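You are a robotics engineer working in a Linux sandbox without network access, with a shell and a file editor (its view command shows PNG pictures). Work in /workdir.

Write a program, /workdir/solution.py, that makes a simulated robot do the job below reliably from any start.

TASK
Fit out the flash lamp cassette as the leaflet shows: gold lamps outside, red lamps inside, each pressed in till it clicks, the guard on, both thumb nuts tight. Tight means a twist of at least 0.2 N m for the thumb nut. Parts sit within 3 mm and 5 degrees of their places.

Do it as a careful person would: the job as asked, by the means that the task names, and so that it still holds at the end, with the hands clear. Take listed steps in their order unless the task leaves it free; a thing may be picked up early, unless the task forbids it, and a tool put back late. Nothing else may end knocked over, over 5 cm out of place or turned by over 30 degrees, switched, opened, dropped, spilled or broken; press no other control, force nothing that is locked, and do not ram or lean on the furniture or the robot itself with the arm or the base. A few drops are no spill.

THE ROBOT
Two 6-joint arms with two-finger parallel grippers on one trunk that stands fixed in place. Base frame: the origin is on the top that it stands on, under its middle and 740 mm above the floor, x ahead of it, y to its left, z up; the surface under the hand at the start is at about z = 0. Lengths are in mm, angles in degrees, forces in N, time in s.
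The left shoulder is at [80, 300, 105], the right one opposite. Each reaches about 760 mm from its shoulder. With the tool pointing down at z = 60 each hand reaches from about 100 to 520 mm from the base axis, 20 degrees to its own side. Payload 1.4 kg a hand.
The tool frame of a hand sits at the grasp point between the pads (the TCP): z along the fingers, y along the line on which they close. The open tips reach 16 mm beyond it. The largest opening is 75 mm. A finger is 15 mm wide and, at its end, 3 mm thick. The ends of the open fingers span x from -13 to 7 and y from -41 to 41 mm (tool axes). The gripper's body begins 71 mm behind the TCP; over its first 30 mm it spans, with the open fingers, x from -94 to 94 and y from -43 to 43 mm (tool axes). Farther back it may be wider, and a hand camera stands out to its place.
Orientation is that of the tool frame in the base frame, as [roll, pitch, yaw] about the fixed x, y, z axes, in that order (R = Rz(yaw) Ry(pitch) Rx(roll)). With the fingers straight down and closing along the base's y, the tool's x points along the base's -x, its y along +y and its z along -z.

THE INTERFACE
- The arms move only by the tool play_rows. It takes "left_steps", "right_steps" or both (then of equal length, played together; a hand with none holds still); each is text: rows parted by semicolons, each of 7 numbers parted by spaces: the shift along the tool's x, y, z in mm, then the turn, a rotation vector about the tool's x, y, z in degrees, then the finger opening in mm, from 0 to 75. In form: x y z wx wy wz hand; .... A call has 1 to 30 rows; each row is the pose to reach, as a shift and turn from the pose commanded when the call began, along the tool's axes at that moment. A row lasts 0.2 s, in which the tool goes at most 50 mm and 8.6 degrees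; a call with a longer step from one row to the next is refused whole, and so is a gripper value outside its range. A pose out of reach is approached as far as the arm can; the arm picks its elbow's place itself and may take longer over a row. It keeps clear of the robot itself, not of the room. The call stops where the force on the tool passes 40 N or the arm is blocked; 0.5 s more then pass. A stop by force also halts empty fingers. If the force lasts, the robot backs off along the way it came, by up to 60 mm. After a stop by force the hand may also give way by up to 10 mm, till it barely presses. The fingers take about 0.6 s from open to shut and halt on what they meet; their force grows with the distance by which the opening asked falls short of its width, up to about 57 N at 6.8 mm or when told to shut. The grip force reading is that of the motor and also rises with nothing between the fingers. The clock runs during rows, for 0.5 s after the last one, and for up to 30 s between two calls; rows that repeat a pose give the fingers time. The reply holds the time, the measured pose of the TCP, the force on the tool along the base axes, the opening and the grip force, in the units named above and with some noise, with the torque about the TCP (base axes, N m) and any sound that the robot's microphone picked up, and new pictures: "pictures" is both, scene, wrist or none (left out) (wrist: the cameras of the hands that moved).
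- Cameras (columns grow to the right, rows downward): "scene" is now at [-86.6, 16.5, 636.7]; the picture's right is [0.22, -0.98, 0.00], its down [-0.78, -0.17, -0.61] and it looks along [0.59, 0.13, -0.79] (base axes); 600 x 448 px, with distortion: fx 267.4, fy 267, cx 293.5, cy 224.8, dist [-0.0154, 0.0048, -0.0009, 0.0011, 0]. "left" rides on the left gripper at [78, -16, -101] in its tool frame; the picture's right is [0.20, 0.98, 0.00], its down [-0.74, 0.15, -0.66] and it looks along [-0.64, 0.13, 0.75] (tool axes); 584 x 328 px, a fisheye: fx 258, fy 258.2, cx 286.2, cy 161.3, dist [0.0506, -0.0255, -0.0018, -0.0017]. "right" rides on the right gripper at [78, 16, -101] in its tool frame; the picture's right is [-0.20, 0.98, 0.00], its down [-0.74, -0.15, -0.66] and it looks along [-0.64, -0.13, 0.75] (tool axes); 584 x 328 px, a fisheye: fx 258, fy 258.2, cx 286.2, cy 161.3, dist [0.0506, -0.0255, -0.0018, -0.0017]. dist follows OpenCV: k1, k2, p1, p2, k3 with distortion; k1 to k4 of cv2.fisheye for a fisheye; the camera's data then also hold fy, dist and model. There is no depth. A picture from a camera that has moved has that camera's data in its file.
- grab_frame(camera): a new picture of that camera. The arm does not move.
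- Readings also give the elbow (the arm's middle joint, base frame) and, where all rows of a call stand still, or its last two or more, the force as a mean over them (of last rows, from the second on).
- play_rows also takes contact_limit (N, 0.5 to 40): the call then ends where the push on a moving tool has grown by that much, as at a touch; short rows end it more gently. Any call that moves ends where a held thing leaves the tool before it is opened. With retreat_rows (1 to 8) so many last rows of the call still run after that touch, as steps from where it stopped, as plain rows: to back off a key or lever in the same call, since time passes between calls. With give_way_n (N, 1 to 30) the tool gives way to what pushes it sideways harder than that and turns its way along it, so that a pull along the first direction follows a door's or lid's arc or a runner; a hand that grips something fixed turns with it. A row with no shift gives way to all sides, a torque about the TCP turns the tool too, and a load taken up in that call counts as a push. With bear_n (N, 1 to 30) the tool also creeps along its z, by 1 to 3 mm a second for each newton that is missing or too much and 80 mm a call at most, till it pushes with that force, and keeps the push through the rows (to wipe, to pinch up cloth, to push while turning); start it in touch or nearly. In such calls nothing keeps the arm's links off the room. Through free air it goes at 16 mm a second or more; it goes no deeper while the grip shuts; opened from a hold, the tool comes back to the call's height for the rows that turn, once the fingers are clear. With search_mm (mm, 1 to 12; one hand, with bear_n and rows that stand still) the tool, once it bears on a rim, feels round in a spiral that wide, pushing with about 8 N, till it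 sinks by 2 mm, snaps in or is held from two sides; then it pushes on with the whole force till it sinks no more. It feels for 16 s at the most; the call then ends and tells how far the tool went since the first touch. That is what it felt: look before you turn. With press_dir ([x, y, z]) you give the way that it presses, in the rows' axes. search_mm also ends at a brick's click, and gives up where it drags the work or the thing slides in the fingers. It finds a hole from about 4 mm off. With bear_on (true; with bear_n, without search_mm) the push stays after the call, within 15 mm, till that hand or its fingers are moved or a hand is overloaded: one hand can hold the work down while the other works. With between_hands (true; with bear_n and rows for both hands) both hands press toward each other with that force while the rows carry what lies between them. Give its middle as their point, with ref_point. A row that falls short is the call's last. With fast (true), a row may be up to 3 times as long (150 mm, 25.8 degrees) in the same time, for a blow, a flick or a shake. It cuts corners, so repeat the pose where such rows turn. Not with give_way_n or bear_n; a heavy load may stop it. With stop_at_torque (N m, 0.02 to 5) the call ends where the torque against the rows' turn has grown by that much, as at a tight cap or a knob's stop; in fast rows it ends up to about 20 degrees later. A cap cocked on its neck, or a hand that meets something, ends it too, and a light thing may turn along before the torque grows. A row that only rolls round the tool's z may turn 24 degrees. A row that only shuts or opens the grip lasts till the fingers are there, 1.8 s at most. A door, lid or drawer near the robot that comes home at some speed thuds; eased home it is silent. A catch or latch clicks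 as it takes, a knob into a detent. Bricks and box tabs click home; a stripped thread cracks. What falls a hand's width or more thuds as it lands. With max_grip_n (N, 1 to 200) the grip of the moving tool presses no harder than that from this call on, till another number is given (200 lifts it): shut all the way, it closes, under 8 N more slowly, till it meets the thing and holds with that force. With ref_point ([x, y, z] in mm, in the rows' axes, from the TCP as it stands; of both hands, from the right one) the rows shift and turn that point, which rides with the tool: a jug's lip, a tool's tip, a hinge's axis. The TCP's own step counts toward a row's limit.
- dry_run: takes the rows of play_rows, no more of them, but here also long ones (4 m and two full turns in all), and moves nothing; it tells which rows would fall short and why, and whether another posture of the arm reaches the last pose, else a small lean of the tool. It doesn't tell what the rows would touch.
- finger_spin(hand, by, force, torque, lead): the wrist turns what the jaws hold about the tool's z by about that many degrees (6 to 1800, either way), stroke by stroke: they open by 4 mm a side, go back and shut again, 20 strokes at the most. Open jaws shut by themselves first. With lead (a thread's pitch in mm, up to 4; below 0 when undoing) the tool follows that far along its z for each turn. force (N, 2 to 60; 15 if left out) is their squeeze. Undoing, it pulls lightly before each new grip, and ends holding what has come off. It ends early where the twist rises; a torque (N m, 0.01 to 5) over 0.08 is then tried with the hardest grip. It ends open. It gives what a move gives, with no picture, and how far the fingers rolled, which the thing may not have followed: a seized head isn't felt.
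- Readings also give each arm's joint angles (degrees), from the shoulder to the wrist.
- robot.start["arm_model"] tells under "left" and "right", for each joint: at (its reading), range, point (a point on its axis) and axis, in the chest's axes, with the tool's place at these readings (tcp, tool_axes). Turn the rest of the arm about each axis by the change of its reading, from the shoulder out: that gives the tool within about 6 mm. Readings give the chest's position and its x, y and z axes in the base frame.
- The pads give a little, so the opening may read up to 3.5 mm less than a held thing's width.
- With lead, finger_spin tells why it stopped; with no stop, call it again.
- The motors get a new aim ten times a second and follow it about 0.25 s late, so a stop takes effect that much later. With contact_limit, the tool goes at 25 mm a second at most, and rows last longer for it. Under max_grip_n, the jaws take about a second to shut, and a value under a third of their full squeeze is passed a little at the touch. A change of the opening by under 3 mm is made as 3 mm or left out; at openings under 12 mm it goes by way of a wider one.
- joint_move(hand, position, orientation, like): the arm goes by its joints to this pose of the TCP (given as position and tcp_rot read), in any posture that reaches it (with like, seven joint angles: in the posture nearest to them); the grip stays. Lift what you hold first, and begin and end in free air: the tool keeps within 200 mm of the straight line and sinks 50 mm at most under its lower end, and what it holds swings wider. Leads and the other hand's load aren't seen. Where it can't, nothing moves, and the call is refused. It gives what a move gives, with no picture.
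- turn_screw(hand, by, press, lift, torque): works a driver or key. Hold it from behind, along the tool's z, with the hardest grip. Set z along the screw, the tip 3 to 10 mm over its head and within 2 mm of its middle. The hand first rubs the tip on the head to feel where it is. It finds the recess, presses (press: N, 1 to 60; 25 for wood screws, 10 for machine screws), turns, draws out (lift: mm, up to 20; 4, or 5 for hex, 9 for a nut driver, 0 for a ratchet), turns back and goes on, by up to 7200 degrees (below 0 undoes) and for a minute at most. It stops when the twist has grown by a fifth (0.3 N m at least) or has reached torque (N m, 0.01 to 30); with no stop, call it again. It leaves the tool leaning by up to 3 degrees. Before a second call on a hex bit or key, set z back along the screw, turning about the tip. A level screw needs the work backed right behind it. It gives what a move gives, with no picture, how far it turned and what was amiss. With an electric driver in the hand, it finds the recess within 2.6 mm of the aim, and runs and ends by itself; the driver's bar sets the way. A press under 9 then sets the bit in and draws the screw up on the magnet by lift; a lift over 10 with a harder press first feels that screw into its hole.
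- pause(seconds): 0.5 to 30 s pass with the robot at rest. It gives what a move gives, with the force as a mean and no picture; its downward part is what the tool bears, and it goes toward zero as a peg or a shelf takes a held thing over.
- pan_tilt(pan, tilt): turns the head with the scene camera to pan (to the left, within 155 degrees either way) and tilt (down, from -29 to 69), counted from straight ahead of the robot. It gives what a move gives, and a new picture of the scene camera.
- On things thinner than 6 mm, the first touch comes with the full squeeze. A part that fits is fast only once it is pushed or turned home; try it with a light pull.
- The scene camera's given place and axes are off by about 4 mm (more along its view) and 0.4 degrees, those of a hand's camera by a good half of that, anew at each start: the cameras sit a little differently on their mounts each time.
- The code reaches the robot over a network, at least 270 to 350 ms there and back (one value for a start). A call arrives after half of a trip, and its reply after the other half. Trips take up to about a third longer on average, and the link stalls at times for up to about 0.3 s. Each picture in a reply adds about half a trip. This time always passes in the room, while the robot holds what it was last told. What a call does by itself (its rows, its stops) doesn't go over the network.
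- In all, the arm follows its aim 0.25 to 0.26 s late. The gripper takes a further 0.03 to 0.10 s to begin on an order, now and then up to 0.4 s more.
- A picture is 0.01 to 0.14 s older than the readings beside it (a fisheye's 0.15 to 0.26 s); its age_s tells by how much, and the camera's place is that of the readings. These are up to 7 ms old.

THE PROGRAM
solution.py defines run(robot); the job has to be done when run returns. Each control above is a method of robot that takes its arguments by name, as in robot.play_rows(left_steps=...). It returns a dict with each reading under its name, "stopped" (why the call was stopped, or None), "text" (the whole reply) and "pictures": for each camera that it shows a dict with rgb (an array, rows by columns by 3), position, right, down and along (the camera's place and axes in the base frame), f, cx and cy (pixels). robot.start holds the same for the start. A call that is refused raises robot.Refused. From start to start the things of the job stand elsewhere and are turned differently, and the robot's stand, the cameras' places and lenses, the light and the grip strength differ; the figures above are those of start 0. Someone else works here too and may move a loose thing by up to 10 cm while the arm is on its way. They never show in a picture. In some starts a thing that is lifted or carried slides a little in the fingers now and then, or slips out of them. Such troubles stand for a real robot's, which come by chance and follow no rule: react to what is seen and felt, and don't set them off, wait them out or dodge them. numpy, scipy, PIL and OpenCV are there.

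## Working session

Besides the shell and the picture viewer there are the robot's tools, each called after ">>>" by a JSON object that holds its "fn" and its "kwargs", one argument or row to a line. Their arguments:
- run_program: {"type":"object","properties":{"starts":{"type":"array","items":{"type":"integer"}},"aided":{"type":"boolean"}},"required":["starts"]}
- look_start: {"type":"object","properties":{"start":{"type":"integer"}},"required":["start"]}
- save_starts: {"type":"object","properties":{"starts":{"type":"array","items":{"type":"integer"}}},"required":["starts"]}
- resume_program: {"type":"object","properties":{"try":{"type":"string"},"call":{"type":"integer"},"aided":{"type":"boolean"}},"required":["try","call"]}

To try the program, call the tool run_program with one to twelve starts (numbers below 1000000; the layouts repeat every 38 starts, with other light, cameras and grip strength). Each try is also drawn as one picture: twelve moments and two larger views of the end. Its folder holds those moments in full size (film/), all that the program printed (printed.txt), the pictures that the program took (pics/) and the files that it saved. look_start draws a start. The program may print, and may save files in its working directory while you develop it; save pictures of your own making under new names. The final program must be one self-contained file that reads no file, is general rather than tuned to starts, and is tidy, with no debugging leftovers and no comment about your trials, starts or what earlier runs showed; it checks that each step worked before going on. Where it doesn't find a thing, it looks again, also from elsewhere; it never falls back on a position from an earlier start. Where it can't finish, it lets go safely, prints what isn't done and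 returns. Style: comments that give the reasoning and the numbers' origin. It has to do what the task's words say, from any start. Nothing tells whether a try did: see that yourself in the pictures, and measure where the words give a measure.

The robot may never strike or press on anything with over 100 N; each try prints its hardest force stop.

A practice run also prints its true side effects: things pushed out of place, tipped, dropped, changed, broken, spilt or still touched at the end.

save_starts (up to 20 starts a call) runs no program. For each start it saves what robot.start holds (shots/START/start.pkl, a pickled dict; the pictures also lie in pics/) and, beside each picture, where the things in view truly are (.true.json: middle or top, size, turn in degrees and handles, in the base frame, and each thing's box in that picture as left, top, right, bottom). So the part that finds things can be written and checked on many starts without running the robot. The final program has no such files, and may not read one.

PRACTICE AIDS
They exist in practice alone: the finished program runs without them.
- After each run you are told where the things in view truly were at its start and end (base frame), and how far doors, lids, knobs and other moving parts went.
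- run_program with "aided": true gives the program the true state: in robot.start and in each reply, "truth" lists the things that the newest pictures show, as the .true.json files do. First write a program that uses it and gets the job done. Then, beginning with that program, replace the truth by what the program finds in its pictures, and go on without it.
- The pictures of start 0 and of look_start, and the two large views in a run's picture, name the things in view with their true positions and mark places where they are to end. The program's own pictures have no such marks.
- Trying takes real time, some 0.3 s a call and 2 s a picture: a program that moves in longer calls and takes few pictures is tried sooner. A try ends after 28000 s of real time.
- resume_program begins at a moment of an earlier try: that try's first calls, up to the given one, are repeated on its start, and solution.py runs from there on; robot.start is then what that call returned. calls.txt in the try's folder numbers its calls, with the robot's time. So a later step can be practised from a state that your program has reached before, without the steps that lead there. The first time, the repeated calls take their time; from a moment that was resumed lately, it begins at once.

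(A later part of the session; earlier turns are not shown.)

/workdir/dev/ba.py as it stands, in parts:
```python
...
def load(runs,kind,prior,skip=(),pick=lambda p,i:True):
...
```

>>> {"fn": "run_program", "kwargs": {
  "starts": [1,9,12,14],
  "aided": true
}}

```text
start 1: the program crashed; ended at 1489 s after 614 calls; force stops 0; side effects: cassette lamp is still touched; picture: runs/034_start1/film.png
truly, at the start (base frame, mm): lamp cassette middle [401.0, 215.0, 27.0], turned -93.0 degrees; lamp guard middle [426.0, 592.0, 10.0], turned 164.0 degrees; quartz lamp middle [298.0, -230.0, 9.0], turned -110.0 degrees; quartz lamp middle [176.0, 46.0, 9.0], turned 94.0 degrees; quartz lamp middle [380.0, -115.0, 9.0], turned -89.0 degrees; quartz lamp middle [557.0, 163.0, 9.0], turned 91.0 degrees; quartz lamp middle [472.0, -88.0, 9.0], turned -121.0 degrees; thumb nut middle [310.0, 398.0, 9.0], turned 104.0 degrees; thumb nut middle [228.0, 288.0, 9.0], turned 106.0 degrees; terminal block middle [666.0, -358.0, 12.0], turned 98.0 degrees; terminal block middle [718.0, -350.0, 12.0], turned 91.0 degrees; leaflet middle [704.0, 120.0, 133.0], turned -96.0 degrees; parts bin middle [719.0, -360.0, 38.0], turned -86.0 degrees; terminal block middle [770.0, -366.0, 12.0], turned 97.0 degrees
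truly, at the end (base frame, mm): lamp cassette middle [400.0, 215.0, 27.0], turned -94.0 degrees; lamp guard middle [426.0, 592.0, 10.0], turned 164.0 degrees; quartz lamp middle [475.0, 211.0, 31.0], turned 86.0 degrees; quartz lamp middle [400.0, 215.0, 24.0], turned 86.0 degrees; quartz lamp middle [362.0, 218.0, 24.0], turned -94.0 degrees; quartz lamp middle [438.0, 213.0, 24.0], turned 86.0 degrees; quartz lamp middle [472.0, -88.0, 9.0], turned -121.0 degrees; thumb nut middle [227.0, 294.0, 9.0], turned 107.0 degrees; leaflet middle [704.0, 120.0, 133.0], turned -96.0 degrees
Trying again: the gold lamp has not clicked in.
Trying again: the gold lamp has not clicked in.
Trying again: the gold lamp has not clicked in.
Trying again: the gold lamp has not clicked in.
Trying again: the gold lamp has not clicked in.
Trying again: the gold lamp has not clicked in.
Trying again: the gold lamp has not clicked in.
Trying again: the gold lamp has not clicked in.
Trying again: the gold lamp has not clicked in.
Traceback (most recent call last):
  File "solution.py", line 2017, in run
    try: job.fit(part)
         ~~~~~~~^^^^^^
  File "solution.py", line 1864, in fit
    raise Trouble(f"the {part.name} could not be fitted")
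<run_path>.Trouble: the gold lamp could not be fitted

start 9: the program ran to its end; ended at 1591 s after 595 calls; force stops 0; side effects: none; picture: runs/034_start9/film.png
truly, at the start (base frame, mm): lamp cassette middle [324.0, 226.0, 27.0], turned 79.0 degrees; lamp guard middle [389.0, 593.0, 10.0], turned -87.0 degrees; quartz lamp middle [122.0, -4.0, 9.0], turned -69.0 degrees; quartz lamp middle [70.0, -168.0, 9.0], turned 163.0 degrees; quartz lamp middle [278.0, -183.0, 9.0], turned -75.0 degrees; quartz lamp middle [552.0, -226.0, 9.0], turned -99.0 degrees; quartz lamp middle [351.0, -98.0, 9.0], turned -95.0 degrees; thumb nut middle [91.0, 142.0, 9.0], turned 78.0 degrees; thumb nut middle [137.0, 453.0, 9.0], turned 61.0 degrees; terminal block middle [616.0, -408.0, 12.0], turned 98.0 degrees; leaflet middle [644.0, 160.0, 133.0], turned -87.0 degrees; terminal block middle [668.0, -400.0, 12.0], turned 91.0 degrees; parts bin middle [669.0, -410.0, 38.0], turned -86.0 degrees; terminal block middle [720.0, -416.0, 12.0], turned 97.0 degrees
truly, at the end (base frame, mm): lamp cassette middle [323.0, 227.0, 27.0], turned 78.0 degrees; lamp guard middle [323.0, 227.0, 50.0], turned -102.0 degrees; quartz lamp middle [397.0, 211.0, 24.0], turned -102.0 degrees; quartz lamp middle [323.0, 227.0, 24.0], turned 78.0 degrees; quartz lamp middle [360.0, 219.0, 24.0], turned 78.0 degrees; quartz lamp middle [286.0, 235.0, 24.0], turned -102.0 degrees; quartz lamp middle [248.0, 242.0, 24.0], turned -102.0 degrees; thumb nut middle [297.0, 104.0, 53.0], turned 148.0 degrees; thumb nut middle [348.0, 349.0, 53.0], turned 158.0 degrees; terminal block middle [616.0, -408.0, 12.0], turned 98.0 degrees; terminal block middle [616.0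, 709.0, 12.0], turned 95.0 degrees

start 12: the program ran to its end; ended at 1420 s after 569 calls; force stops 2, the hardest at 40 N; side effects: none; picture: runs/034_start12/film.png
truly, at the start (base frame, mm): lamp cassette middle [328.0, 115.0, 27.0], turned 90.0 degrees; lamp guard middle [341.0, 446.0, 10.0], turned -23.0 degrees; quartz lamp middle [226.0, -300.0, 9.0], turned -48.0 degrees; quartz lamp middle [284.0, -70.0, 9.0], turned -6.0 degrees; quartz lamp middle [373.0, -250.0, 9.0], turned -75.0 degrees; quartz lamp middle [570.0, -218.0, 9.0], turned 55.0 degrees; quartz lamp middle [456.0, -164.0, 9.0], turned -94.0 degrees; thumb nut middle [109.0, 175.0, 9.0], turned 13.0 degrees; thumb nut middle [123.0, 44.0, 9.0], turned 94.0 degrees; leaflet middle [676.0, 174.0, 133.0], turned -90.0 degrees; parts bin middle [719.0, -460.0, 38.0], turned -86.0 degrees
truly, at the end (base frame, mm): lamp cassette middle [327.0, 115.0, 27.0], turned 90.0 degrees; lamp guard middle [328.0, 115.0, 50.0], turned 90.0 degrees; quartz lamp middle [403.0, 115.0, 24.0], turned -90.0 degrees; quartz lamp middle [327.0, 115.0, 24.0], turned -90.0 degrees; quartz lamp middle [365.0, 115.0, 24.0], turned 90.0 degrees; quartz lamp middle [289.0, 115.0, 24.0], turned 90.0 degrees; quartz lamp middle [251.0, 115.0, 24.0], turned -90.0 degrees; thumb nut middle [283.0, 267.0, 9.0], turned 136.0 degrees; thumb nut middle [328.0, -10.0, 53.0], turned -110.0 degrees; terminal block middle [666.0, -458.0, 12.0], turned 98.0 degrees
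Trying again: the red lamp has slipped out of the fingers.
Trying again: the right arm was stopped in row 2 (right hand): the force on the tool passed its limit at 40 N (the readings are from after the stop); the commanded pose is now the measured one.
Trying again: the left arm was stopped in row 4 (left hand): the force on the tool passed its limit at 40 N (the readings are from after the stop); the commanded pose is now the measured one.
Trying again: the gold lamp has slipped out of the fingers.
Trying again: no thumb nut was found within reach.
Trying again: no thumb nut was found within reach.

start 14: the program ran to its end; ended at 1541 s after 807 calls; force stops 0; side effects: cassette guard is still touched; picture: runs/034_start14/film.png
truly, at the start (base frame, mm): lamp cassette middle [385.0, 21.0, 27.0], turned -85.0 degrees; lamp guard middle [309.0, 326.0, 10.0], turned -90.0 degrees; quartz lamp middle [332.0, -329.0, 9.0], turned -97.0 degrees; quartz lamp middle [191.0, -415.0, 9.0], turned 46.0 degrees; quartz lamp middle [392.0, -274.0, 9.0], turned -89.0 degrees; quartz lamp middle [495.0, -363.0, 9.0], turned -91.0 degrees; quartz lamp middle [549.0, -265.0, 9.0], turned -94.0 degrees; thumb nut middle [133.0, 93.0, 9.0], turned 3.0 degrees; thumb nut middle [215.0, 70.0, 9.0], turned -171.0 degrees; terminal block middle [666.0, -558.0, 12.0], turned 98.0 degrees; terminal block middle [666.0, 559.0, 12.0], turned 95.0 degrees; leaflet middle [696.0, 1.0, 133.0], turned -89.0 degrees; terminal block middle [718.0, -550.0, 12.0], turned 91.0 degrees; parts bin middle [719.0, -560.0, 38.0], turned -86.0 degrees; terminal block middle [719.0, 565.0, 12.0], turned 92.0 degrees; parts bin middle [719.0, 560.0, 38.0], turned -86.0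 degrees
truly, at the end (base frame, mm): lamp cassette middle [385.0, 21.0, 27.0], turned -85.0 degrees; lamp guard middle [256.0, 420.0, 30.0], turned 46.0 degrees; quartz lamp middle [460.0, 27.0, 24.0], turned -85.0 degrees; quartz lamp middle [423.0, 24.0, 24.0], turned 95.0 degrees; quartz lamp middle [385.0, 21.0, 24.0], turned -85.0 degrees; quartz lamp middle [347.0, 18.0, 24.0], turned -85.0 degrees; quartz lamp middle [309.0, 15.0, 24.0], turned -85.0 degrees; thumb nut middle [133.0, 93.0, 9.0], turned 3.0 degrees; thumb nut middle [215.0, 70.0, 9.0], turned -171.0 degrees
Trying again: no guard was found within reach.
Trying again: a pose is out of the left arm's reach.
```

```bash
cd /workdir; for s in 1 9 12 14; do echo "=== $s"; grep -nE "^(DROP|PLAN|NO PLAN|TROUBLE|DONE|STOPPED|  askew|clicked)" runs/034_start$s/log.txt | cut -c1-230 | head -70; done
```

```text
=== 1
43:  askew False [179.  -52.8   9.  164.3 142.6   9. ]
45:PLAN red left home cost 0.0 {'_pitch': 10.0, '_roll': 0.0, '_back': 42.0} [171.6  44.9] -> [396.7 217.2] 0.0
72:clicked 1 at 12
76:DONE red lamp
83:  askew False [ 382.1 -211.9    9.   376.4  -16.     9. ]
85:PLAN red left home cost 0.0 {'_pitch': 10.0, '_roll': 0.0, '_back': 42.0} [ 379.3 -113.9] -> [432.9 215. ] 0.0
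104:DROPPED red [ 0  0  0 40] at [433.1 215. ] [([298.0, -230.0, 9.0], -110.0, 0), ([401.0, 215.0, 24.0], 87.0, 0), ([438.0, 213.0, 25.0], -93.0, 0), ([557.0, 163.0, 9.0], 91.0, 0), ([472.0, -88.0, 9.0], -121.0, 0)] time 154.5
118:  askew True [436.4 314.7  25.5 428.1 118.9  24.9]
120:PLAN red left RELAY cost 1.7 TOPPLED [ 0.  -0.2 -1. ] [ 0.2  0.  -1. ] [432.3 216.8] -> [360.  40.]
145:  askew True [547.3 267.9  10.3 554.5  72.1   9.5]
148:  askew False [548.2 266.9   9.  555.   71.    9. ]
150:PLAN red left home cost 0.1 {'_pitch': 10.0, '_roll': 6.0, '_back': 42.0} [551.6 168.9] -> [432.1 216. ] 0.0
179:clicked 1 at 18
183:DONE red lamp
195:  askew True [440.5 320.5  13.4 429.7 125.   22.2]
197:PLAN red left RELAY cost 1.7 TOPPLED [-0.  -0.2 -1. ] [-0.  -0.2 -1. ] [435.1 222.7] -> [240. 140.]
232:  askew True [261.8  38.1  10.6 457.8  38.8   8.9]
235:  askew False [262.8  38.2   9.  458.8  38.8   9. ]
237:PLAN red left home cost 0.0 {'_pitch': 10.0, '_roll': 0.0, '_back': 42.0} [360.8  38.5] -> [356.7 219.4] 0.0
252:DROPPED red [43.5 -6.3 67.1 85. ] at [315.8 235.5] [([298.0, -230.0, 9.0], -110.0, 0), ([401.0, 215.0, 24.0], 87.0, 0), ([321.0, 228.0, 27.0], -7.0, 46), ([439.0, 213.0, 24.0], 87.0, 0), ([472.0, -88.0, 9.0], -121.0, 0)] time 
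266:  askew True [402.6 324.7  14.6 392.1 129.7  31.6]
270:PLAN red left RELAY cost 2.1 TOPPLED [ 0.5 -0.1 -0.9] [ 0.8  0.2 -0.6] [397.4 227.2] -> [200.5  40.1]
295:  askew True [410.6 219.5  38.1 217.  239.7  15. ]
298:PLAN red left RELAY cost 1.7 TOPPLED [ 0.4  0.5 -0.8] [-0.1 -0.2 -1. ] [313.8 229.6] -> [200. 100.]
335:  askew True [229.2 195.2  10.5 177.9   6.1   9.5]
345:  askew True [176.3   5.6   9.  228.7 194.5   9.1]
348:  askew False [176.3   5.5   9.  228.6 194.4   9. ]
350:PLAN red left home cost 0.0 {'_pitch': 10.0, '_roll': 0.0, '_back': 42.0} [202.5 100. ] -> [356.7 219.3] 0.0
379:clicked 1 at 18
383:DONE red lamp
390:  askew False [ 267.2 -321.6    9.1  330.3 -136.1    9. ]
392:PLAN gold left home cost 0.2 {'_pitch': 20.0, '_roll': 6.0, '_back': 42.0} [ 298.8 -228.8] -> [470.3 214.8] 0.0
407:DROPPED gold [169.4 -56.   22.   85. ] at [315.  303.5] [] time 511.7
414:  askew True [242.  382.1  10.2 265.3 187.5   8.2]
417:  askew False [242.7 381.4   9.  265.  186.7   9. ]
419:PLAN gold left home cost 0.0 {'_pitch': 10.0, '_roll': 0.0, '_back': 42.0} [253.8 284. ] -> [470.3 215. ] 0.0
454:clicked 0 at 36
456:TROUBLE the gold lamp has not clicked in
471:  askew True [273.4 471.2  11.7 173.  302.8  15.6]
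474:  askew False [273.6 462.    9.  173.6 293.5   9. ]
476:NO PLAN
489:  askew True [175.  292.1  13.9 273.6 461.5  11.2]
492:  askew False [174.6 295.    9.  274.3 463.7   9.1]
494:PLAN gold left home cost 0.0 {'_pitch': 10.0, '_roll': 0.0, '_back': 42.0} [224.5 379.3] -> [470.3 214.9] 0.0
538:clicked 0 at 36
540:TROUBLE the gold lamp has not clicked in
555:  askew True [257.1 265.6  18.1 116.2 129.4  20.4]
557:PLAN gold left RELAY cost 1.8 TOPPLED [ 0.3 -0.1 -0.9] [ 0.7  0.4 -0.6] [186.6 197.5] -> [280.4  20.4]
568:  askew True [240.  179.   17.9 100.   42.4   5.1]
570:PLAN gold left RELAY cost 1.7 TOPPLED [-0.1 -0.  -1. ] [-0.1 -0.2 -1. ] [170.  110.7] -> [180. 120.]
596:  askew True [137.   44.8   8.4 235.4 214.3   7.7]
599:  askew False [137.4  45.5   9.  235.9 214.9   9. ]
601:PLAN gold left home cost 0.0 {'_pitch': 10.0, '_roll': 0.0, '_back': 42.0} [186.6 130.2] -> [470.1 215.1] 0.0
642:clicked 0 at 36
644:TROUBLE the gold lamp has not clicked in
666:  askew True [110.6  80.   10.4 210.4 248.7  14.5]
669:  askew False [109.1  77.    9.  210.3 244.8   9. ]
671:PLAN gold left home cost 0.0 {'_pitch': 10.0, '_roll': 0.0, '_back': 42.0} [159.7 160.9] -> [470.1 215. ] 0.0
712:clicked 0 at 36
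714:TROUBLE the gold lamp has not clicked in
735:  askew True [149.8  34.9   8.4 250.  203.3   7.7]
738:  askew False [150.2  35.5   9.  250.5 203.9   9. ]
740:PLAN gold left home cost 0.0 {'_pitch': 10.0, '_roll': 0.0, '_back': 42.0} [200.3 119.7] -> [470.1 215.1] 0.0
784:clicked 0 at 36
786:TROUBLE the gold lamp has not clicked in
799:  askew True [235.3 316.   54.3 136.9 146.5  54.4]
801:PLAN gold left RELAY cost 1.8 TOPPLED [-0.   0.1 -1. ] [ 0.1 -0.  -1. ] [186.1 231.3] -> [340.  -0.]
812:  askew True [110.3  31.4  -1.6 207.7 200.5  16.2]
815:  askew False [111.   35.4   9.  211.1 203.9   9. ]
823:PLAN gold left home cost 0.2 {'_pitch': 15.0, '_roll': -6.0, '_back': 42.0} [161.1 119.6] -> [470.1 214.8] 0.0
=== 9
43:  askew False [ 153.8 -201.2    9.   -33.3 -142.9    9. ]
46:PLAN red left home cost 0.1 {'_pitch': 20.0, '_roll': 0.0, '_back': 42.0} [  60.3 -172. ] -> [314.1 223.6] 0.0
84:clicked 1 at 18
88:DONE red lamp
95:  askew False [ 291.6 -280.2    9.   239.8  -91.1    9. ]
97:PLAN red left home cost 0.0 {'_pitch': 10.0, '_roll': 0.0, '_back': 42.0} [ 265.7 -185.7] -> [350.3 215.9] 0.0
112:DROPPED red [118.3  37.9 -15.6  85. ] at [226.4 212. ] [([122.0, -4.0, 9.0], -69.0, 0), ([324.0, 226.0, 24.0], 78.0, 0), ([236.0, 218.0, 23.0], 60.0, 39), ([552.0, -226.0, 9.0], -99.0, 0), ([351.0, -98.0, 9.0], -95.0, 0)] time
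124:  askew True [163.4 122.1  46.7 264.7 288.9  29.1]
126:PLAN red left RELAY cost 1.7 TOPPLED [ 0.2 -0.  -1. ] [-0.  -0.2 -1. ] [214.  205.5] -> [480. 140.]
143:  askew True [171.6 121.3  25.8 292.6 275.4  18. ]
145:PLAN red left RELAY cost 1.7 TOPPLED [ 0.1  0.1 -1. ] [-0.  -0.2 -1. ] [232.1 198.4] -> [480. 140.]
167:  askew True [302.5 130.5  14.6 335.  323.6  22.2]
169:PLAN red left RELAY cost 1.7 TOPPLED [ 0.   0.2 -1. ] [-0.  -0.2 -1. ] [318.8 227.1] -> [480. 140.]
189:  askew True [476.9  43.9  11.9 483.5 239.8   8.6]
201:  askew True [480.2  44.7   9.5 480.7 240.7  10.6]
204:  askew False [480.4  43.8   9.  481.3 239.8   9. ]
206:PLAN red left home cost 0.0 {'_pitch': 10.0, '_roll': 0.0, '_back': 42.0} [480.8 141.8] -> [350.2 216.2] 0.0
236:clicked 1 at 12
240:DONE red lamp
252:  askew True [341.8 122.   15.8 374.4 315.2  22.2]
254:PLAN red left RELAY cost 1.8 TOPPLED [ 0.1  0.2 -1. ] [ 0.1 -0.2 -1. ] [358.1 218.6] -> [180.  20.]
277:  askew True [329.  109.7  27.5 368.7 301.6  30.2]
279:PLAN red left RELAY cost 1.8 TOPPLED [ 0.   0.2 -1. ] [ 0.1 -0.2 -1. ] [348.8 205.7] -> [180.   0.]
302:  askew True [326.5  99.3  29.  366.7 291.   21.9]
304:PLAN red left RELAY cost 1.8 TOPPLED [-0.  -0.2 -1. ] [ 0.1 -0.2 -1. ] [346.6 195.1] -> [180.   0.]
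324:  askew True [373.3 328.8  14.3 332.3 138.4  36.6]
326:NO PLAN
337:  askew True [ 522.1 -326.2    3.7  551.9 -132.5    1.3]
340:  askew False [ 523.1 -326.1    9.   553.4 -132.4    8.9]
342:PLAN red right home cost 0.3 {'_pitch': 25.0, '_roll': 0.0, '_back': 42.0} [ 538.2 -229.3] -> [276.2 230.9] 0.0
357:DROPPED red [ 32.1 -22.1  13.3  85. ] at [241.1 206.3] [([122.0, -4.0, 9.0], -69.0, 0), ([324.0, 226.0, 24.0], 78.0, 0), ([361.0, 219.0, 24.0], 79.0, 0), ([287.0, 213.0, 34.0], -111.0, 9), ([351.0, -98.0, 9.0], -95.0, 0)] time
371:  askew True [246.3 120.4  44.8 314.1 302.2  17. ]
373:PLAN red left RELAY cost 1.7 TOPPLED [ 0.  0. -1.] [ 0.  -0.2 -1. ] [280.2 211.3] -> [160.  40.]
397:  askew True [344.3 123.   14.8 375.3 316.4  21.8]
399:PLAN red left RELAY cost 1.7 TOPPLED [-0.  -0.1 -1. ] [-0.  -0.2 -1. ] [359.8 219.7] -> [460.  60.]
423:  askew True [378.  332.6  20.  339.2 140.5  20.3]
425:PLAN red left RELAY cost 1.8 TOPPLED [ 0.4 -0.3 -0.9] [-0.4 -0.7 -0.6] [358.6 236.5] -> [219.6 -40.4]
444:  askew True [330.8 331.5  38.4 298.6 139.1  18.5]
446:PLAN red left RELAY cost 1.8 TOPPLED [-0.1 -0.1 -1. ] [ 0.  -0.2 -1. ] [314.7 235.3] -> [160.  40.]
466:  askew True [342.1 322.1   5.2 298.3 131.6  19.8]
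468:PLAN red left RELAY cost 1.9 TOPPLED [ 0.4  0.  -0.9] [ 0.7 -0.4 -0.6] [320.2 226.8] -> [ 200.5 -120.1]
505:  askew True [183.2 -52.6   9.7 133.6 137.   11.1]
508:  askew False [183.4 -53.4   9.  133.9 136.3   9. ]
510:PLAN red left home cost 0.0 {'_pitch': 10.0, '_roll': 0.0, '_back': 42.0} [158.7  41.4] -> [276.8 231.1] 0.0
538:clicked 1 at 12
542:DONE red lamp
549:  askew False [143.6 -99.1   9.   75.4  84.7   9. ]
551:PLAN gold left home cost 0.2 {'_pitch': 15.0, '_roll': -6.0, '_back': 42.0} [109.5  -7.2] -> [388.  208.7] 0.0
560:DROP FAILED the left arm has no room near a pose that it needs
576:  askew False [ 116.4 -115.8    9.   167.    73.5    9. ]
579:PLAN gold left home cost 0.0 {'_pitch': 10.0, '_roll': 0.0, '_back': 42.0} [141.7 -21.2] -> [388.  208.8] 0.0
613:clicked 1 at 15
617:DONE gold lamp
624:  askew False [ 331.4 -198.4    9.   348.2   -3.2    9. ]
626:PLAN gold left home cost 0.0 {'_pitch': 10.0, '_roll': 0.0, '_back': 42.0} [ 339.8 -100.8] -> [238.9 239.9] 0.0
645:DROPPED gold [ 0  0  0 40] at [236.7 239.2] [([397.0, 211.0, 24.0], -102.0, 0), ([323.0, 227.0, 24.0], 78.0, 0), ([360.0, 219.0, 24.0], 78.0, 0), ([286.0, 235.0, 24.0], -102.0, 0), ([249.0, 242.0, 25.0], -102.0, 0)] time 852.4
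652:  askew True [257.7 343.6  36.9 221.2 151.5  23.2]
654:PLAN gold left RELAY cost 1.7 TOPPLED [-0.  -0.1 -1. ] [-0.  -0.2 -1. ] [239.4 247.5] -> [140. 140.]
673:  askew True [165.6 231.8   6.5 118.3  41.8  13.5]
676:  askew False [166.5 234.8   9.  118.9  44.7   9. ]
678:PLAN gold left home cost 0.0 {'_pitch': 10.0, '_roll': 0.0, '_back': 42.0} [142.7 139.7] -> [238.8 239.7] 0.0
710:clicked 1 at 18
714:DONE gold lamp
722:  askew False [385.4 466.7   0.  375.9 716.5   0.1]
724:PLAN guard left home cost 0.0 {'_pitch': 6.0, '_roll': 0.0, '_back': 0.0} [380.7 591.6] -> [313.4 224.4] 0.0
739:DROPPED guard [ 10.2 -18.6  12.5  85. ] at [308.2 248. ] [([318.0, 250.0, 50.0], -89.0, 0)] time 986.6
754:  askew True [307.3 372.1  39.1 309.8 122.1  39.6]
756:PLAN guard left RELAY cost 1.8 TOPPLED [ 0.1 -0.  -1. ] [-0.  -0.1 -1. ] [308.5 247.1] -> [220. -60.]
794:  askew True [340.3 -92.2  -0.9  98.9 -27.   -0.2]
798:  askew False [340.4 -92.1  -0.2  99.1 -26.9  -0. ]
=== 12
43:  askew False [370.8 -81.1   9.  175.9 -59.9   9. ]
45:PLAN red left home cost 0.0 {'_pitch': 10.0, '_roll': 0.0, '_back': 42.0} [273.4 -70.5] -> [316.6 115.3] 0.0
54:TROUBLE the red lamp has slipped out of the fingers
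64:  askew True [158.  -48.9  10.1 353.7 -59.3   8. ]
67:  askew False [160.3 -49.6   9.  356.  -61.    9. ]
69:PLAN red right RELAY cost 1.8 TOPPLED [ 0.1 -0.4 -0.9] [ 0.2  0.8 -0.6] [258.1 -55.3] -> [240.  -59.5]
74:TROUBLE the right arm was stopped in row 2 (right hand): the force on the tool passed its limit at 40 N (the readings are from after the stop); the commanded pose is now the measured one
85:  askew True [159.7 -67.9  10.1 355.6 -61.6   9.3]
88:  askew False [160.2 -67.8   9.  356.1 -61.5   9. ]
90:PLAN red left RELAY cost 1.8 TOPPLED [ 0.2 -0.4 -0.9] [ 0.8  0.  -0.6] [258.2 -64.7] -> [ 280.5 -159.9]
111:  askew True [ 249.9  -66.    11.1  302.9 -254.7    9. ]
114:  askew False [ 252.1  -65.6    9.   303.3 -254.8    9. ]
116:PLAN red left home cost 0.0 {'_pitch': 10.0, '_roll': 0.0, '_back': 42.0} [ 277.7 -160.2] -> [316.9 115.1] 0.0
146:clicked 1 at 12
150:DONE red lamp
154:  askew True [ 327.7 -149.9   14.9  381.5 -338.4   14. ]
165:  askew True [ 384.5 -344.5    9.3  333.1 -155.4   11.1]
168:  askew False [ 385.  -346.1    9.   333.4 -157.     9. ]
170:PLAN red right home cost 0.0 {'_pitch': 15.0, '_roll': 0.0, '_back': 42.0} [ 359.2 -251.5] -> [355.  115.2] 0.0
185:DROPPED red [136.4  35.8 -39.9  85. ] at [306.1 -16.1] [([226.0, -300.0, 9.0], -48.0, 0), ([328.0, 115.0, 24.0], -90.0, 0), ([311.0, -18.0, 44.0], 53.0, 15), ([570.0, -218.0, 9.0], 55.0, 0), ([456.0, -164.0, 9.0], -94.0, 0)] t
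194:  askew True [239.8 -96.4  45.6 358.9  59.2  45.4]
196:PLAN red left RELAY cost 1.6 TOPPLED [ 0.  -0.2 -1. ] [ 0.2  0.  -1. ] [299.4 -18.6] -> [300. -80.]
215:  askew True [199.6 -82.    7.4 395.6 -83.3   8.7]
218:  askew False [198.3 -82.4   9.  394.3 -83.5   9. ]
220:PLAN red left home cost 0.0 {'_pitch': 10.0, '_roll': 0.0, '_back': 42.0} [296.3 -83. ] -> [354.7 115.4] 0.0
250:clicked 1 at 12
254:DONE red lamp
265:  askew True [357.1 -98.2  34.5 357.7  97.3  20.4]
267:PLAN red left RELAY cost 1.7 TOPPLED [-0.  -0.2 -1. ] [ 0.2  0.  -1. ] [357.4  -0.4] -> [300. -80.]
279:  askew True [352.5 233.2  40.9 353.4  38.7  16.8]
281:NO PLAN
290:  askew True [ 499.5 -299.1   10.2  613.  -139.4    8.2]
293:  askew False [ 500.8 -298.5    9.   613.9 -138.5    9. ]
295:PLAN red right home cost 0.0 {'_pitch': 10.0, '_roll': 0.0, '_back': 42.0} [ 557.3 -218.5] -> [278.5 115.2] 0.0
310:DROPPED red [  5.1   9.7 -17.4  85. ] at [286.9 103.4] [([226.0, -300.0, 9.0], -48.0, 0), ([328.0, 115.0, 24.0], -90.0, 0), ([366.0, 115.0, 24.0], 90.0, 0), ([299.0, 103.0, 46.0], 72.0, 2), ([456.0, -164.0, 9.0], -94.0, 0)] ti
325:  askew True [250.3   4.   41.4 314.6 189.2  41.5]
327:PLAN red left RELAY cost 1.7 TOPPLED [-0.1 -0.2 -1. ] [-0.  -0.2 -1. ] [282.4  96.6] -> [160. 200.]
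338:TROUBLE the left arm was stopped in row 4 (left hand): the force on the tool passed its limit at 40 N (the readings are from after the stop); the commanded pose is now the measured one
353:  askew True [172.2 -64.6  12.7 368.2 -63.3  10.5]
356:  askew False [174.4 -64.    9.  370.4 -63.3   9. ]
358:PLAN red left home cost 0.0 {'_pitch': 10.0, '_roll': 0.0, '_back': 42.0} [272.4 -63.6] -> [278.1 115.1] 0.0
387:clicked 1 at 18
391:DONE red lamp
398:  askew False [ 279.3 -372.6    9.   147.6 -227.4    9. ]
400:PLAN gold right home cost 0.1 {'_pitch': 20.0, '_roll': 0.0, '_back': 42.0} [ 213.5 -300. ] -> [392.5 115.6] 0.0
415:DROPPED gold [ 77.4  20.7 -56.9  85. ] at [361.   40.7] [([378.0, 43.0, 35.0], 32.0, 9), ([328.0, 115.0, 24.0], -90.0, 0), ([366.0, 115.0, 24.0], 90.0, 0), ([290.0, 115.0, 24.0], 90.0, 0), ([456.0, -164.0, 9.0], -94.0, 0)] tim
429:  askew True [282.6  -8.6  54.  447.6  92.1  21.2]
431:PLAN gold left RELAY cost 1.7 TOPPLED [ 0.  0. -1.] [ 0.2  0.  -1. ] [365.1  41.8] -> [320. -60.]
454:  askew True [240.8 -60.    3.2 436.6 -61.2  -5.2]
457:  askew False [223.4 -59.8   9.  419.4 -61.2   9. ]
459:PLAN gold left home cost 0.0 {'_pitch': 10.0, '_roll': 0.0, '_back': 42.0} [321.4 -60.5] -> [392.3 115.6] 0.0
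493:clicked 1 at 15
497:DONE gold lamp
521:  askew True [ 436.2 -262.1    9.3  448.   -66.5    8.9]
524:  askew False [ 436.3 -261.8    9.   448.1  -66.2    9. ]
526:PLAN gold right home cost 0.0 {'_pitch': 10.0, '_roll': 0.0, '_back': 42.0} [ 442.2 -164. ] -> [240.1 115.7] 0.0
545:DROPPED gold [ 0  0  0 40] at [240.1 115.3] [([404.0, 115.0, 24.0], -90.0, 0), ([328.0, 115.0, 24.0], -90.0, 0), ([366.0, 115.0, 24.0], 90.0, 0), ([290.0, 115.0, 24.0], 90.0, 0), ([251.0, 115.0, 25.0], -90.0, 0)] time 756.7
561:  askew True [242.   17.4  25.  241.  213.4  25.6]
563:PLAN gold left RELAY cost 1.7 TOPPLED [-0.  -0.2 -1. ] [ 0.2 -0.  -1. ] [241.5 115.4] -> [ 300. -100.]
570:TROUBLE the gold lamp has slipped out of the fingers
584:  askew True [240.5  16.2  24.8 239.6 212.2  25. ]
586:PLAN gold right RELAY cost 1.7 TOPPLED [-0.   0.2 -1. ] [-0.2  0.1 -1. ] [240.  114.2] -> [200. -80.]
622:  askew True [ 287.4 -130.     9.7  117.8  -31.9    8.9]
625:  askew False [ 287.1 -129.5    9.   117.3  -31.6    9. ]
627:PLAN gold right home cost 0.0 {'_pitch': 10.0, '_roll': 0.0, '_back': 42.0} [202.2 -80.5] -> [240.5 115.7] 0.0
657:clicked 1 at 12
661:DONE gold lamp
669:  askew False [442.7 397.9   0.2 212.8 496.2  -0. ]
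671:PLAN guard left home cost 2.0 {'_pitch': 6.0, '_roll': 0.0, '_back': 0.0} [327.8 447.1] -> [316.4 115.6] 0.0
686:DROPPED guard [ 84.7 -18.5  -0.1  85. ] at [260.4 183.1] [([270.0, 182.0, 52.0], -90.0, 10)] time 953.4
=== 14
44:  askew False [ 398.8 -374.8    9.   396.  -178.8    9. ]
46:PLAN red right home cost 0.0 {'_pitch': 10.0, '_roll': 0.0, '_back': 42.0} [ 397.4 -276.8] -> [389.1  19.8] 0.0
79:clicked 1 at 12
83:DONE red lamp
90:  askew False [ 498.5 -463.8    9.   502.9 -267.9    9. ]
152:NO PLAN
156:  askew False [ 127.5 -490.     9.   264.8 -350.1    9. ]
158:PLAN red right home cost 1.0 {'_pitch': -5.0, '_roll': -6.0, '_back': 54.0} [ 196.2 -420. ] -> [428.1  21.9] 0.0
173:DROPPED red [ 32.   39.6 -56.8  85. ] at [431.8 -31.5] [([332.0, -329.0, 9.0], -97.0, 0), ([438.0, -27.0, 31.0], 24.0, 48), ([385.0, 21.0, 24.0], -85.0, 0), ([495.0, -363.0, 9.0], -91.0, 0), ([549.0, -265.0, 9.0], -94.0, 0)] t
189:  askew True [354.2 -71.2  42.6 532.    8.   19.8]
191:PLAN red right RELAY cost 2.2 TOPPLED [-0.   0.2 -1. ] [-0.1  0.2 -1. ] [443.1 -31.6] -> [ 240. -100.]
207:  askew True [351.2 -71.2  48.3 529.    7.3  23.4]
209:PLAN red right RELAY cost 1.7 TOPPLED [-0.   0.2 -1. ] [-0.1  0.2 -1. ] [440.1 -32. ] -> [ 240. -100.]
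231:  askew True [ 400.9 -109.3   22.9  402.6   85.8    5.2]
233:PLAN red left RELAY cost 1.7 TOPPLED [-0.  -0.3 -1. ] [ 0.1 -0.2 -1. ] [401.8 -11.8] -> [ 240. -100.]
264:  askew True [ 284.5 -188.2    9.3  187.3  -18.     9.8]
267:  askew False [ 284.7 -188.6    9.   187.5  -18.4    9. ]
269:PLAN red left home cost 0.0 {'_pitch': 10.0, '_roll': 0.0, '_back': 42.0} [ 236.1 -103.5] -> [430.3  20.9] 0.0
281:  askew True [ 118.7    7.5    8.7  220.  -160.3    5.7]
284:  askew False [ 116.6   11.2    9.   218.4 -156.3    9. ]
286:PLAN red left home cost 0.1 {'_pitch': 15.0, '_roll': 0.0, '_back': 42.0} [167.5 -72.6] -> [430.4  20.8] 0.0
316:clicked 1 at 12
320:DONE red lamp
340:  askew True [ 498.7 -464.     9.7  503.5 -268.1   11.1]
343:  askew False [ 498.8 -465.4    9.   503.7 -269.5    9. ]
405:NO PLAN
604:DROP FAILED no red lamp was found within reach
629:  askew True [ 498.5 -464.6    8.8  503.3 -268.7    8.5]
632:  askew False [ 498.5 -464.5    9.   503.3 -268.6    9. ]
634:PLAN red right home cost 0.7 {'_pitch': 25.0, '_roll': -6.0, '_back': 42.0} [ 500.9 -366.6] -> [355.1  14.7] 0.0
662:clicked 1 at 15
666:DONE red lamp
673:  askew False [ 325.5 -429.9    9.   348.3 -235.3    9. ]
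675:PLAN gold right home cost 0.1 {'_pitch': 20.0, '_roll': 0.0, '_back': 42.0} [ 336.9 -332.6] -> [468.9  22.7] 0.0
694:DROPPED gold [ 0  0  0 40] at [469.7  20.8] [([460.0, 27.0, 25.0], -85.0, 0), ([423.0, 24.0, 24.0], 94.0, 0), ([385.0, 21.0, 24.0], -85.0, 0), ([347.0, 18.0, 24.0], -85.0, 0), ([549.0, -265.0, 9.0], -94.0, 0)] time 828.5
704:  askew True [472.3 -70.1  28.4 458.5 125.4  31.9]
706:PLAN gold left RELAY cost 1.8 TOPPLED [ 0.  -0.2 -1. ] [-0.  -0.3 -1. ] [465.4  27.7] -> [240. -80.]
731:  askew True [ 239.5 -178.3    8.8  239.9   17.6    7.2]
734:  askew False [ 239.5 -176.7    9.   239.8   19.3    9. ]
736:PLAN gold left home cost 0.0 {'_pitch': 15.0, '_roll': 0.0, '_back': 42.0} [239.6 -78.7] -> [468.4  23.5] 0.0
764:clicked 1 at 15
768:DONE gold lamp
778:  askew True [473.9 -67.6  27.2 459.5 127.8  31.5]
780:PLAN gold left RELAY cost 1.8 TOPPLED [-0.  -0.2 -1. ] [ 0.1 -0.2 -1. ] [466.7  30.1] -> [160. -60.]
800:  askew True [460.9 131.5  23.9 476.2 -63.9  18.2]
802:PLAN gold left RELAY cost 1.8 TOPPLED [ 0.  -0.3 -0.9] [ 0.1 -0.3 -0.9] [468.5  33.8] -> [160. -60.]
820:  askew True [462.3 137.5  22.7 476.8 -57.9  19.2]
822:PLAN gold left RELAY cost 1.9 TOPPLED [ 0.5 -0.1 -0.9] [-0.6 -0.5 -0.6] [469.5  39.8] -> [139.6 -60.3]
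842:  askew True [454.3 138.6  35.2 480.  -54.    9.3]
844:PLAN gold left RELAY cost 1.8 TOPPLED [ 0.1 -0.  -1. ] [ 0.1 -0.1 -1. ] [467.1  42.3] -> [160. -60.]
861:  askew True [455.9 130.9  33.4 472.6 -64.3  27. ]
863:PLAN gold left RELAY cost 1.8 TOPPLED [ 0.1 -0.2 -1. ] [ 0.2 -0.2 -1. ] [464.2  33.3] -> [160. -60.]
881:  askew True [ 546.4 -366.7   11.4  562.8 -171.4    9.9]
884:  askew False [ 547.7 -365.6    9.   563.2 -170.3    9. ]
886:PLAN gold right home cost 0.1 {'_pitch': 10.0, '_roll': -6.0, '_back': 42.0} [ 555.4 -267.9] -> [316.4  13.8] 0.0
901:DROPPED gold [165.2 -44.    2.7  85. ] at [177.5 -88.3] [([461.0, 27.0, 24.0], -85.0, 0), ([423.0, 24.0, 24.0], 95.0, 0), ([385.0, 21.0, 24.0], -85.0, 0), ([347.0, 18.0, 24.0], -85.0, 0), ([172.0, -87.0, 9.0], -83.0, 0)] time 
908:  askew True [472.  -66.9  27.2 457.5 128.5  31.1]
910:PLAN gold left RELAY cost 1.8 TOPPLED [ 0.1 -0.1 -1. ] [ 0.1 -0.1 -1. ] [464.7  30.8] -> [ 220. -120.]
926:  askew True [456.8 130.1  32.1 472.7 -65.2  27. ]
928:PLAN gold left RELAY cost 1.8 TOPPLED [ 0.  -0.2 -1. ] [-0.  -0.3 -1. ] [464.8  32.4] -> [ 240. -120.]
948:  askew True [456.7 131.9  32.6 473.8 -63.3  28.2]
950:PLAN gold left RELAY cost 1.8 TOPPLED [ 0.1 -0.3 -0.9] [ 0.2 -0.3 -0.9] [465.2  34.3] -> [ 240. -120.]
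967:  askew True [456.9 132.   32.9 472.2 -63.4  27.6]
969:PLAN gold left RELAY cost 1.9 TOPPLED [-0.  -0.3 -0.9] [ 0.1 -0.3 -0.9] [464.6  34.3] -> [ 240. -120.]
987:  askew True [456.  133.4  33.3 472.9 -61.8  28.1]
989:PLAN gold left RELAY cost 1.9 TOPPLED [ 0.  -0.4 -0.9] [ 0.1 -0.4 -0.9] [464.5  35.8] -> [ 240. -120.]
1004:  askew True [ 190.5 -185.9   10.5  165.9    8.6   10.8]
1007:  askew False [ 190.6 -186.7    9.   166.2    7.7    9. ]
1009:PLAN gold left home cost 0.0 {'_pitch': 10.0, '_roll': 0.0, '_back': 42.0} [178.4 -89.5] -> [315.9  14.5] 0.0
1038:clicked 1 at 18
```

```bash
cd /workdir && sed -n 84,100p runs/034_start14/log.txt | cut -c1-220; echo ...; sed -n 148,160p runs/034_start14/log.txt | cut -c1-220; echo; sed -n 336,350p runs/034_start14/log.txt | cut -c1-220; sed -n 620,636p runs/034_start14/log.txt | cut -c1-220; python3 - <<'P'
import pickle
f=open('/workdir/runs/034_start14/rec.pkl','rb'); n=0
while True:
    try: r=pickle.load(f)
    except EOFError: break
    if r[0]=='dry_run' and 'fall short' in r[1]['text']:
        n+=1
        if n in (1,2,30,59): print(r[1]['text'][:700]); print(r[2])
P
```

```text
  [ 121.5] r 22 [ 232.3 -550.5  132.7] F [ 0.3 -0.3  0.1] w 29.8 g 0 tw 0.04    
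stock: cassette 0.82 [384.  29.] leaflet 1.00 [604.  -2.]
   gold 0.93 333,-326 gold 0.80 552,-263 guard 0.98 315,340 guard 0.76 285,340 nut 0.97 213,79 nut 0.97 132,100 red 0.79 498,-359 red 0.60 195,-410
  [ 127.7] r 12 [ 484.9 -250.9   94.3] F [-4.2 -0.5 -1.4] w 75.0 g 0 tw 0.00    
find red 0.99 shape 0 107
  pic 017 find red 0.99/109 | red [ 495 -363    9]/-91/0 err [ 5.7 -2.9  0. ]
  askew False [ 498.5 -463.8    9.   502.9 -267.9    9. ]
  [ 129.7] r  3 [ 485.2 -251.4   94.3] F [1.2 0.2 0.3] w 30.0 g 0 tw 0.07    
  refused row 4 of 5 + 1 spare 5 [431.9 -25.   32.8] [186.9]
  refused row 4 of 5 + 1 spare 5 [431.1 -24.5  33.3] [188.3]
  refused row 4 of 5 + 1 spare 5 [430.9 -12.6  32.5] [163.7]
  refused row 4 of 5 + 1 spare 5 [432.9 -37.5  33. ] [206.]
  refused row 4 of 5 + 1 spare 5 [431.1 -25.6  33.8] [217.2]
  refused row 4 of 5 + 1 spare 5 [432.8 -25.4  33.8] [180.6]
  refused row 4 of 5 + 1 spare 5 [432.  -26.2  33.1] [216.8]
  refused row 4 of 5 + 1 spare 5 [430.2 -12.1  32.8] [165.2]
  refused row 4 of 5 + 1 spare 5 [432.8 -36.3  32. ] [158.2]
...
  refused row 4 of 5 + 1 spare 0 [430.2 -14.3  33.9] [227.8]
  refused row 4 of 5 + 1 spare 0 [433.  -38.8  33. ] [230.3]
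  refused row 4 of 5 + 1 spare 0 [429.4 -11.6  32.9] [163.5]
  refused row 4 of 5 + 1 spare 0 [431.1 -37.6  34.4] [227.3]
NO PLAN
  [ 177.1] r 21 [ 127.6 -468.8  112.7] F [ 1.8 -0.5  1.6] w 74.8 g 0 tw 0.01    
find red 0.99 shape 0 138
  pic 018 find red 0.99/142 | red [ 191 -415    9]/46/0 err [ 5.2 -5.  -0. ]
  askew False [ 127.5 -490.     9.   264.8 -350.1    9. ]
  [ 179.2] r  3 [ 127.2 -468.6  112.2] F [0.8 0.3 0.1] w 30.2 g 0 tw -0.02    
PLAN red right home cost 1.0 {'_pitch': -5.0, '_roll': -6.0, '_back': 54.0} [ 196.2 -420. ] -> [428.1  21.9] 0.0
  [ 183.3] r 13 [ 154.4 -455.4   41.8] F [ 0.5  0.6 -0.2] w 30.2 g 0 tw -0.00    
  pic 019 see red 0.97/178 | red [ 191 -415    9]/46/0 err [ 5.4 -4.6  0. ]

find red 0.99 shape 0 114
find red 0.99 shape 0 114
find red 0.80 shape 0 63
  pic 042 find red 0.99/116 | red [ 495 -363    9]/-91/0 err [ 6.1 -3.1  1.4]
  askew True [ 498.7 -464.     9.7  503.5 -268.1   11.1]
find red 0.98 shape 0 112
  pic 043 find red 0.99/116 | red [ 495 -363    9]/-91/0 err [ 6.2 -4.5  0. ]
  askew False [ 498.8 -465.4    9.   503.7 -269.5    9. ]
  [ 405.6] r  3 [ 483.2 -257.8   97.4] F [-1.2 -0.1 -0.2] w 29.4 g 0 tw 0.01    
  refused row 4 of 5 + 1 spare 5 [358.6 -31.7  32.5] [173.9]
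  refused row 4 of 5 + 1 spare 5 [358.7 -32.7  33. ] [190.6]
  refused row 4 of 5 + 1 spare 5 [357.8 -32.1  33.6] [185.3]
  refused row 4 of 5 + 1 spare 5 [359.4 -32.   33.6] [177.]
  refused row 4 of 5 + 1 spare 5 [357.7 -19.5  32. ] [160.9]
  refused row 4 of 5 + 1 spare 5 [357.8 -31.2  32.8] [168.2]
  [ 722.2] l 19 [236.  556.4 140.4] F [1.7 2.3 1.4] w 75.0 g 0 tw 0.04    
stock: cassette 0.83 [384.  29.] leaflet 1.00 [604.  -2.]
   gold 0.93 333,-329 gold 0.80 552,-263 guard 0.98 318,340 guard 0.78 297,340 nut 0.98 129,100 nut 0.96 213,79 red 0.81 501,-356
  [ 730.8] r 21 [ 480.5 -437.3  104.5] F [-2.   0.2 -0.5] w 75.0 g 0 tw -0.01    
find red 0.99 shape 0 140
find red 0.99 shape 0 140
find red 0.99 shape 0 140
find red 0.12 shape 0 -54
  pic 101 find red 0.99/142 | red [ 495 -363    9]/-91/0 err [ 5.9 -3.7 -0.3]
  askew True [ 498.5 -464.6    8.8  503.3 -268.7    8.5]
find red 0.99 shape 0 140
  pic 102 find red 0.99/142 | red [ 495 -363    9]/-91/0 err [ 5.9 -3.6 -0. ]
  askew False [ 498.5 -464.5    9.   503.3 -268.6    9. ]
  [ 733.9] r  3 [ 481.8 -437.1  104.6] F [ 0.9 -0.8  0.6] w 29.6 g 0 tw -0.01    
PLAN red right home cost 0.7 {'_pitch': 25.0, '_roll': -6.0, '_back': 42.0} [ 500.9 -366.6] -> [355.1  14.7] 0.0
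  [ 738.2] r 14 [ 496.4 -423.9   40.3] F [-1.5  0.3 -0.2] w 29.6 g 0 tw -0.03    
  pic 103 see red 0.85/135 | red [ 495 -363    9]/-91/0 err [ 5.6 -4.2  0. ]
right hand would fall short: row 5 (row 5: joint 6 at its end (1 is at the shoulder); short by 32.0 mm and 184.0 degrees; another posture of the arm reaches the last pose)
{'right_steps': '45.06 -18.49 -8.30 -1.49 5.47 -30.28 30.00; 88.59 -41.63 -17.21 -6.22 11.76 -68.32 30.00; 125.15 -56.99 -22.32 -14.73 16.86 -105.94 30.00; 166.36 -64.27 -24.81 -27.91 19.94 -142.61 30.00; 220.35 -70.68 -29.11 45.22 -18.49 168.57 30.00; 223.24 -78.62 -5.04 45.21 -18.50 168.57 30.00'}
right hand would fall short: row 5 (row 5: joint 6 at its end (1 is at the shoulder); short by 33.0 mm and 184.0 degrees; another posture of the arm reaches the last pose)
{'right_steps': '44.93 -18.52 -7.51 -1.99 4.20 -30.31 30.00; 88.63 -41.80 -15.23 -6.64 8.59 -68.47 30.00; 125.47 -57.36 -19.95 -14.11 11.52 -106.43 30.00; 166.79 -64.76 -23.20 -25.00 12.22 -143.85 30.00; 220.85 -71.34 -28.82 38.51 -8.81 170.74 30.00; 223.74 -79.31 -4.74 38.50 -8.82 170.74 30.00'}
right hand would fall short: row 5 (row 5: joint 6 at its end (1 is at the shoulder); short by 34.0 mm and 185.0 degrees; another posture of the arm reaches the last pose)
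{'right_steps': '47.15 -17.91 -9.12 -1.35 7.42 -29.97 30.00; 92.96 -40.57 -19.59 -7.06 16.27 -67.46 30.00; 131.67 -55.93 -25.67 -17.98 23.88 -104.11 30.00; 175.00 -63.70 -28.56 -35.34 29.06 -138.89 30.00; 230.59 -70.66 -33.99 59.26 -28.74 164.28 30.00; 235.32 -76.24 -9.99 59.26 -28.75 164.28 30.00'}
right hand would fall short: row 5 (row 5: joint 6 at its end (1 is at the shoulder); short by 34.0 mm and 187.0 degrees; another posture of the arm reaches the last pose)
{'right_steps': '46.37 -16.67 -6.59 -1.95 2.22 -30.40 30.00; 92.79 -38.75 -13.47 -5.44 4.07 -68.68 30.00; 132.72 -54.55 -18.71 -10.33 4.53 -106.90 30.00; 176.75 -63.70 -23.71 -16.80 3.06 -144.95 30.00; 232.83 -73.48 -30.83 24.09 1.29 174.01 30.00; 238.95 -77.66 -6.93 24.08 1.28 174.01 30.00'}
```

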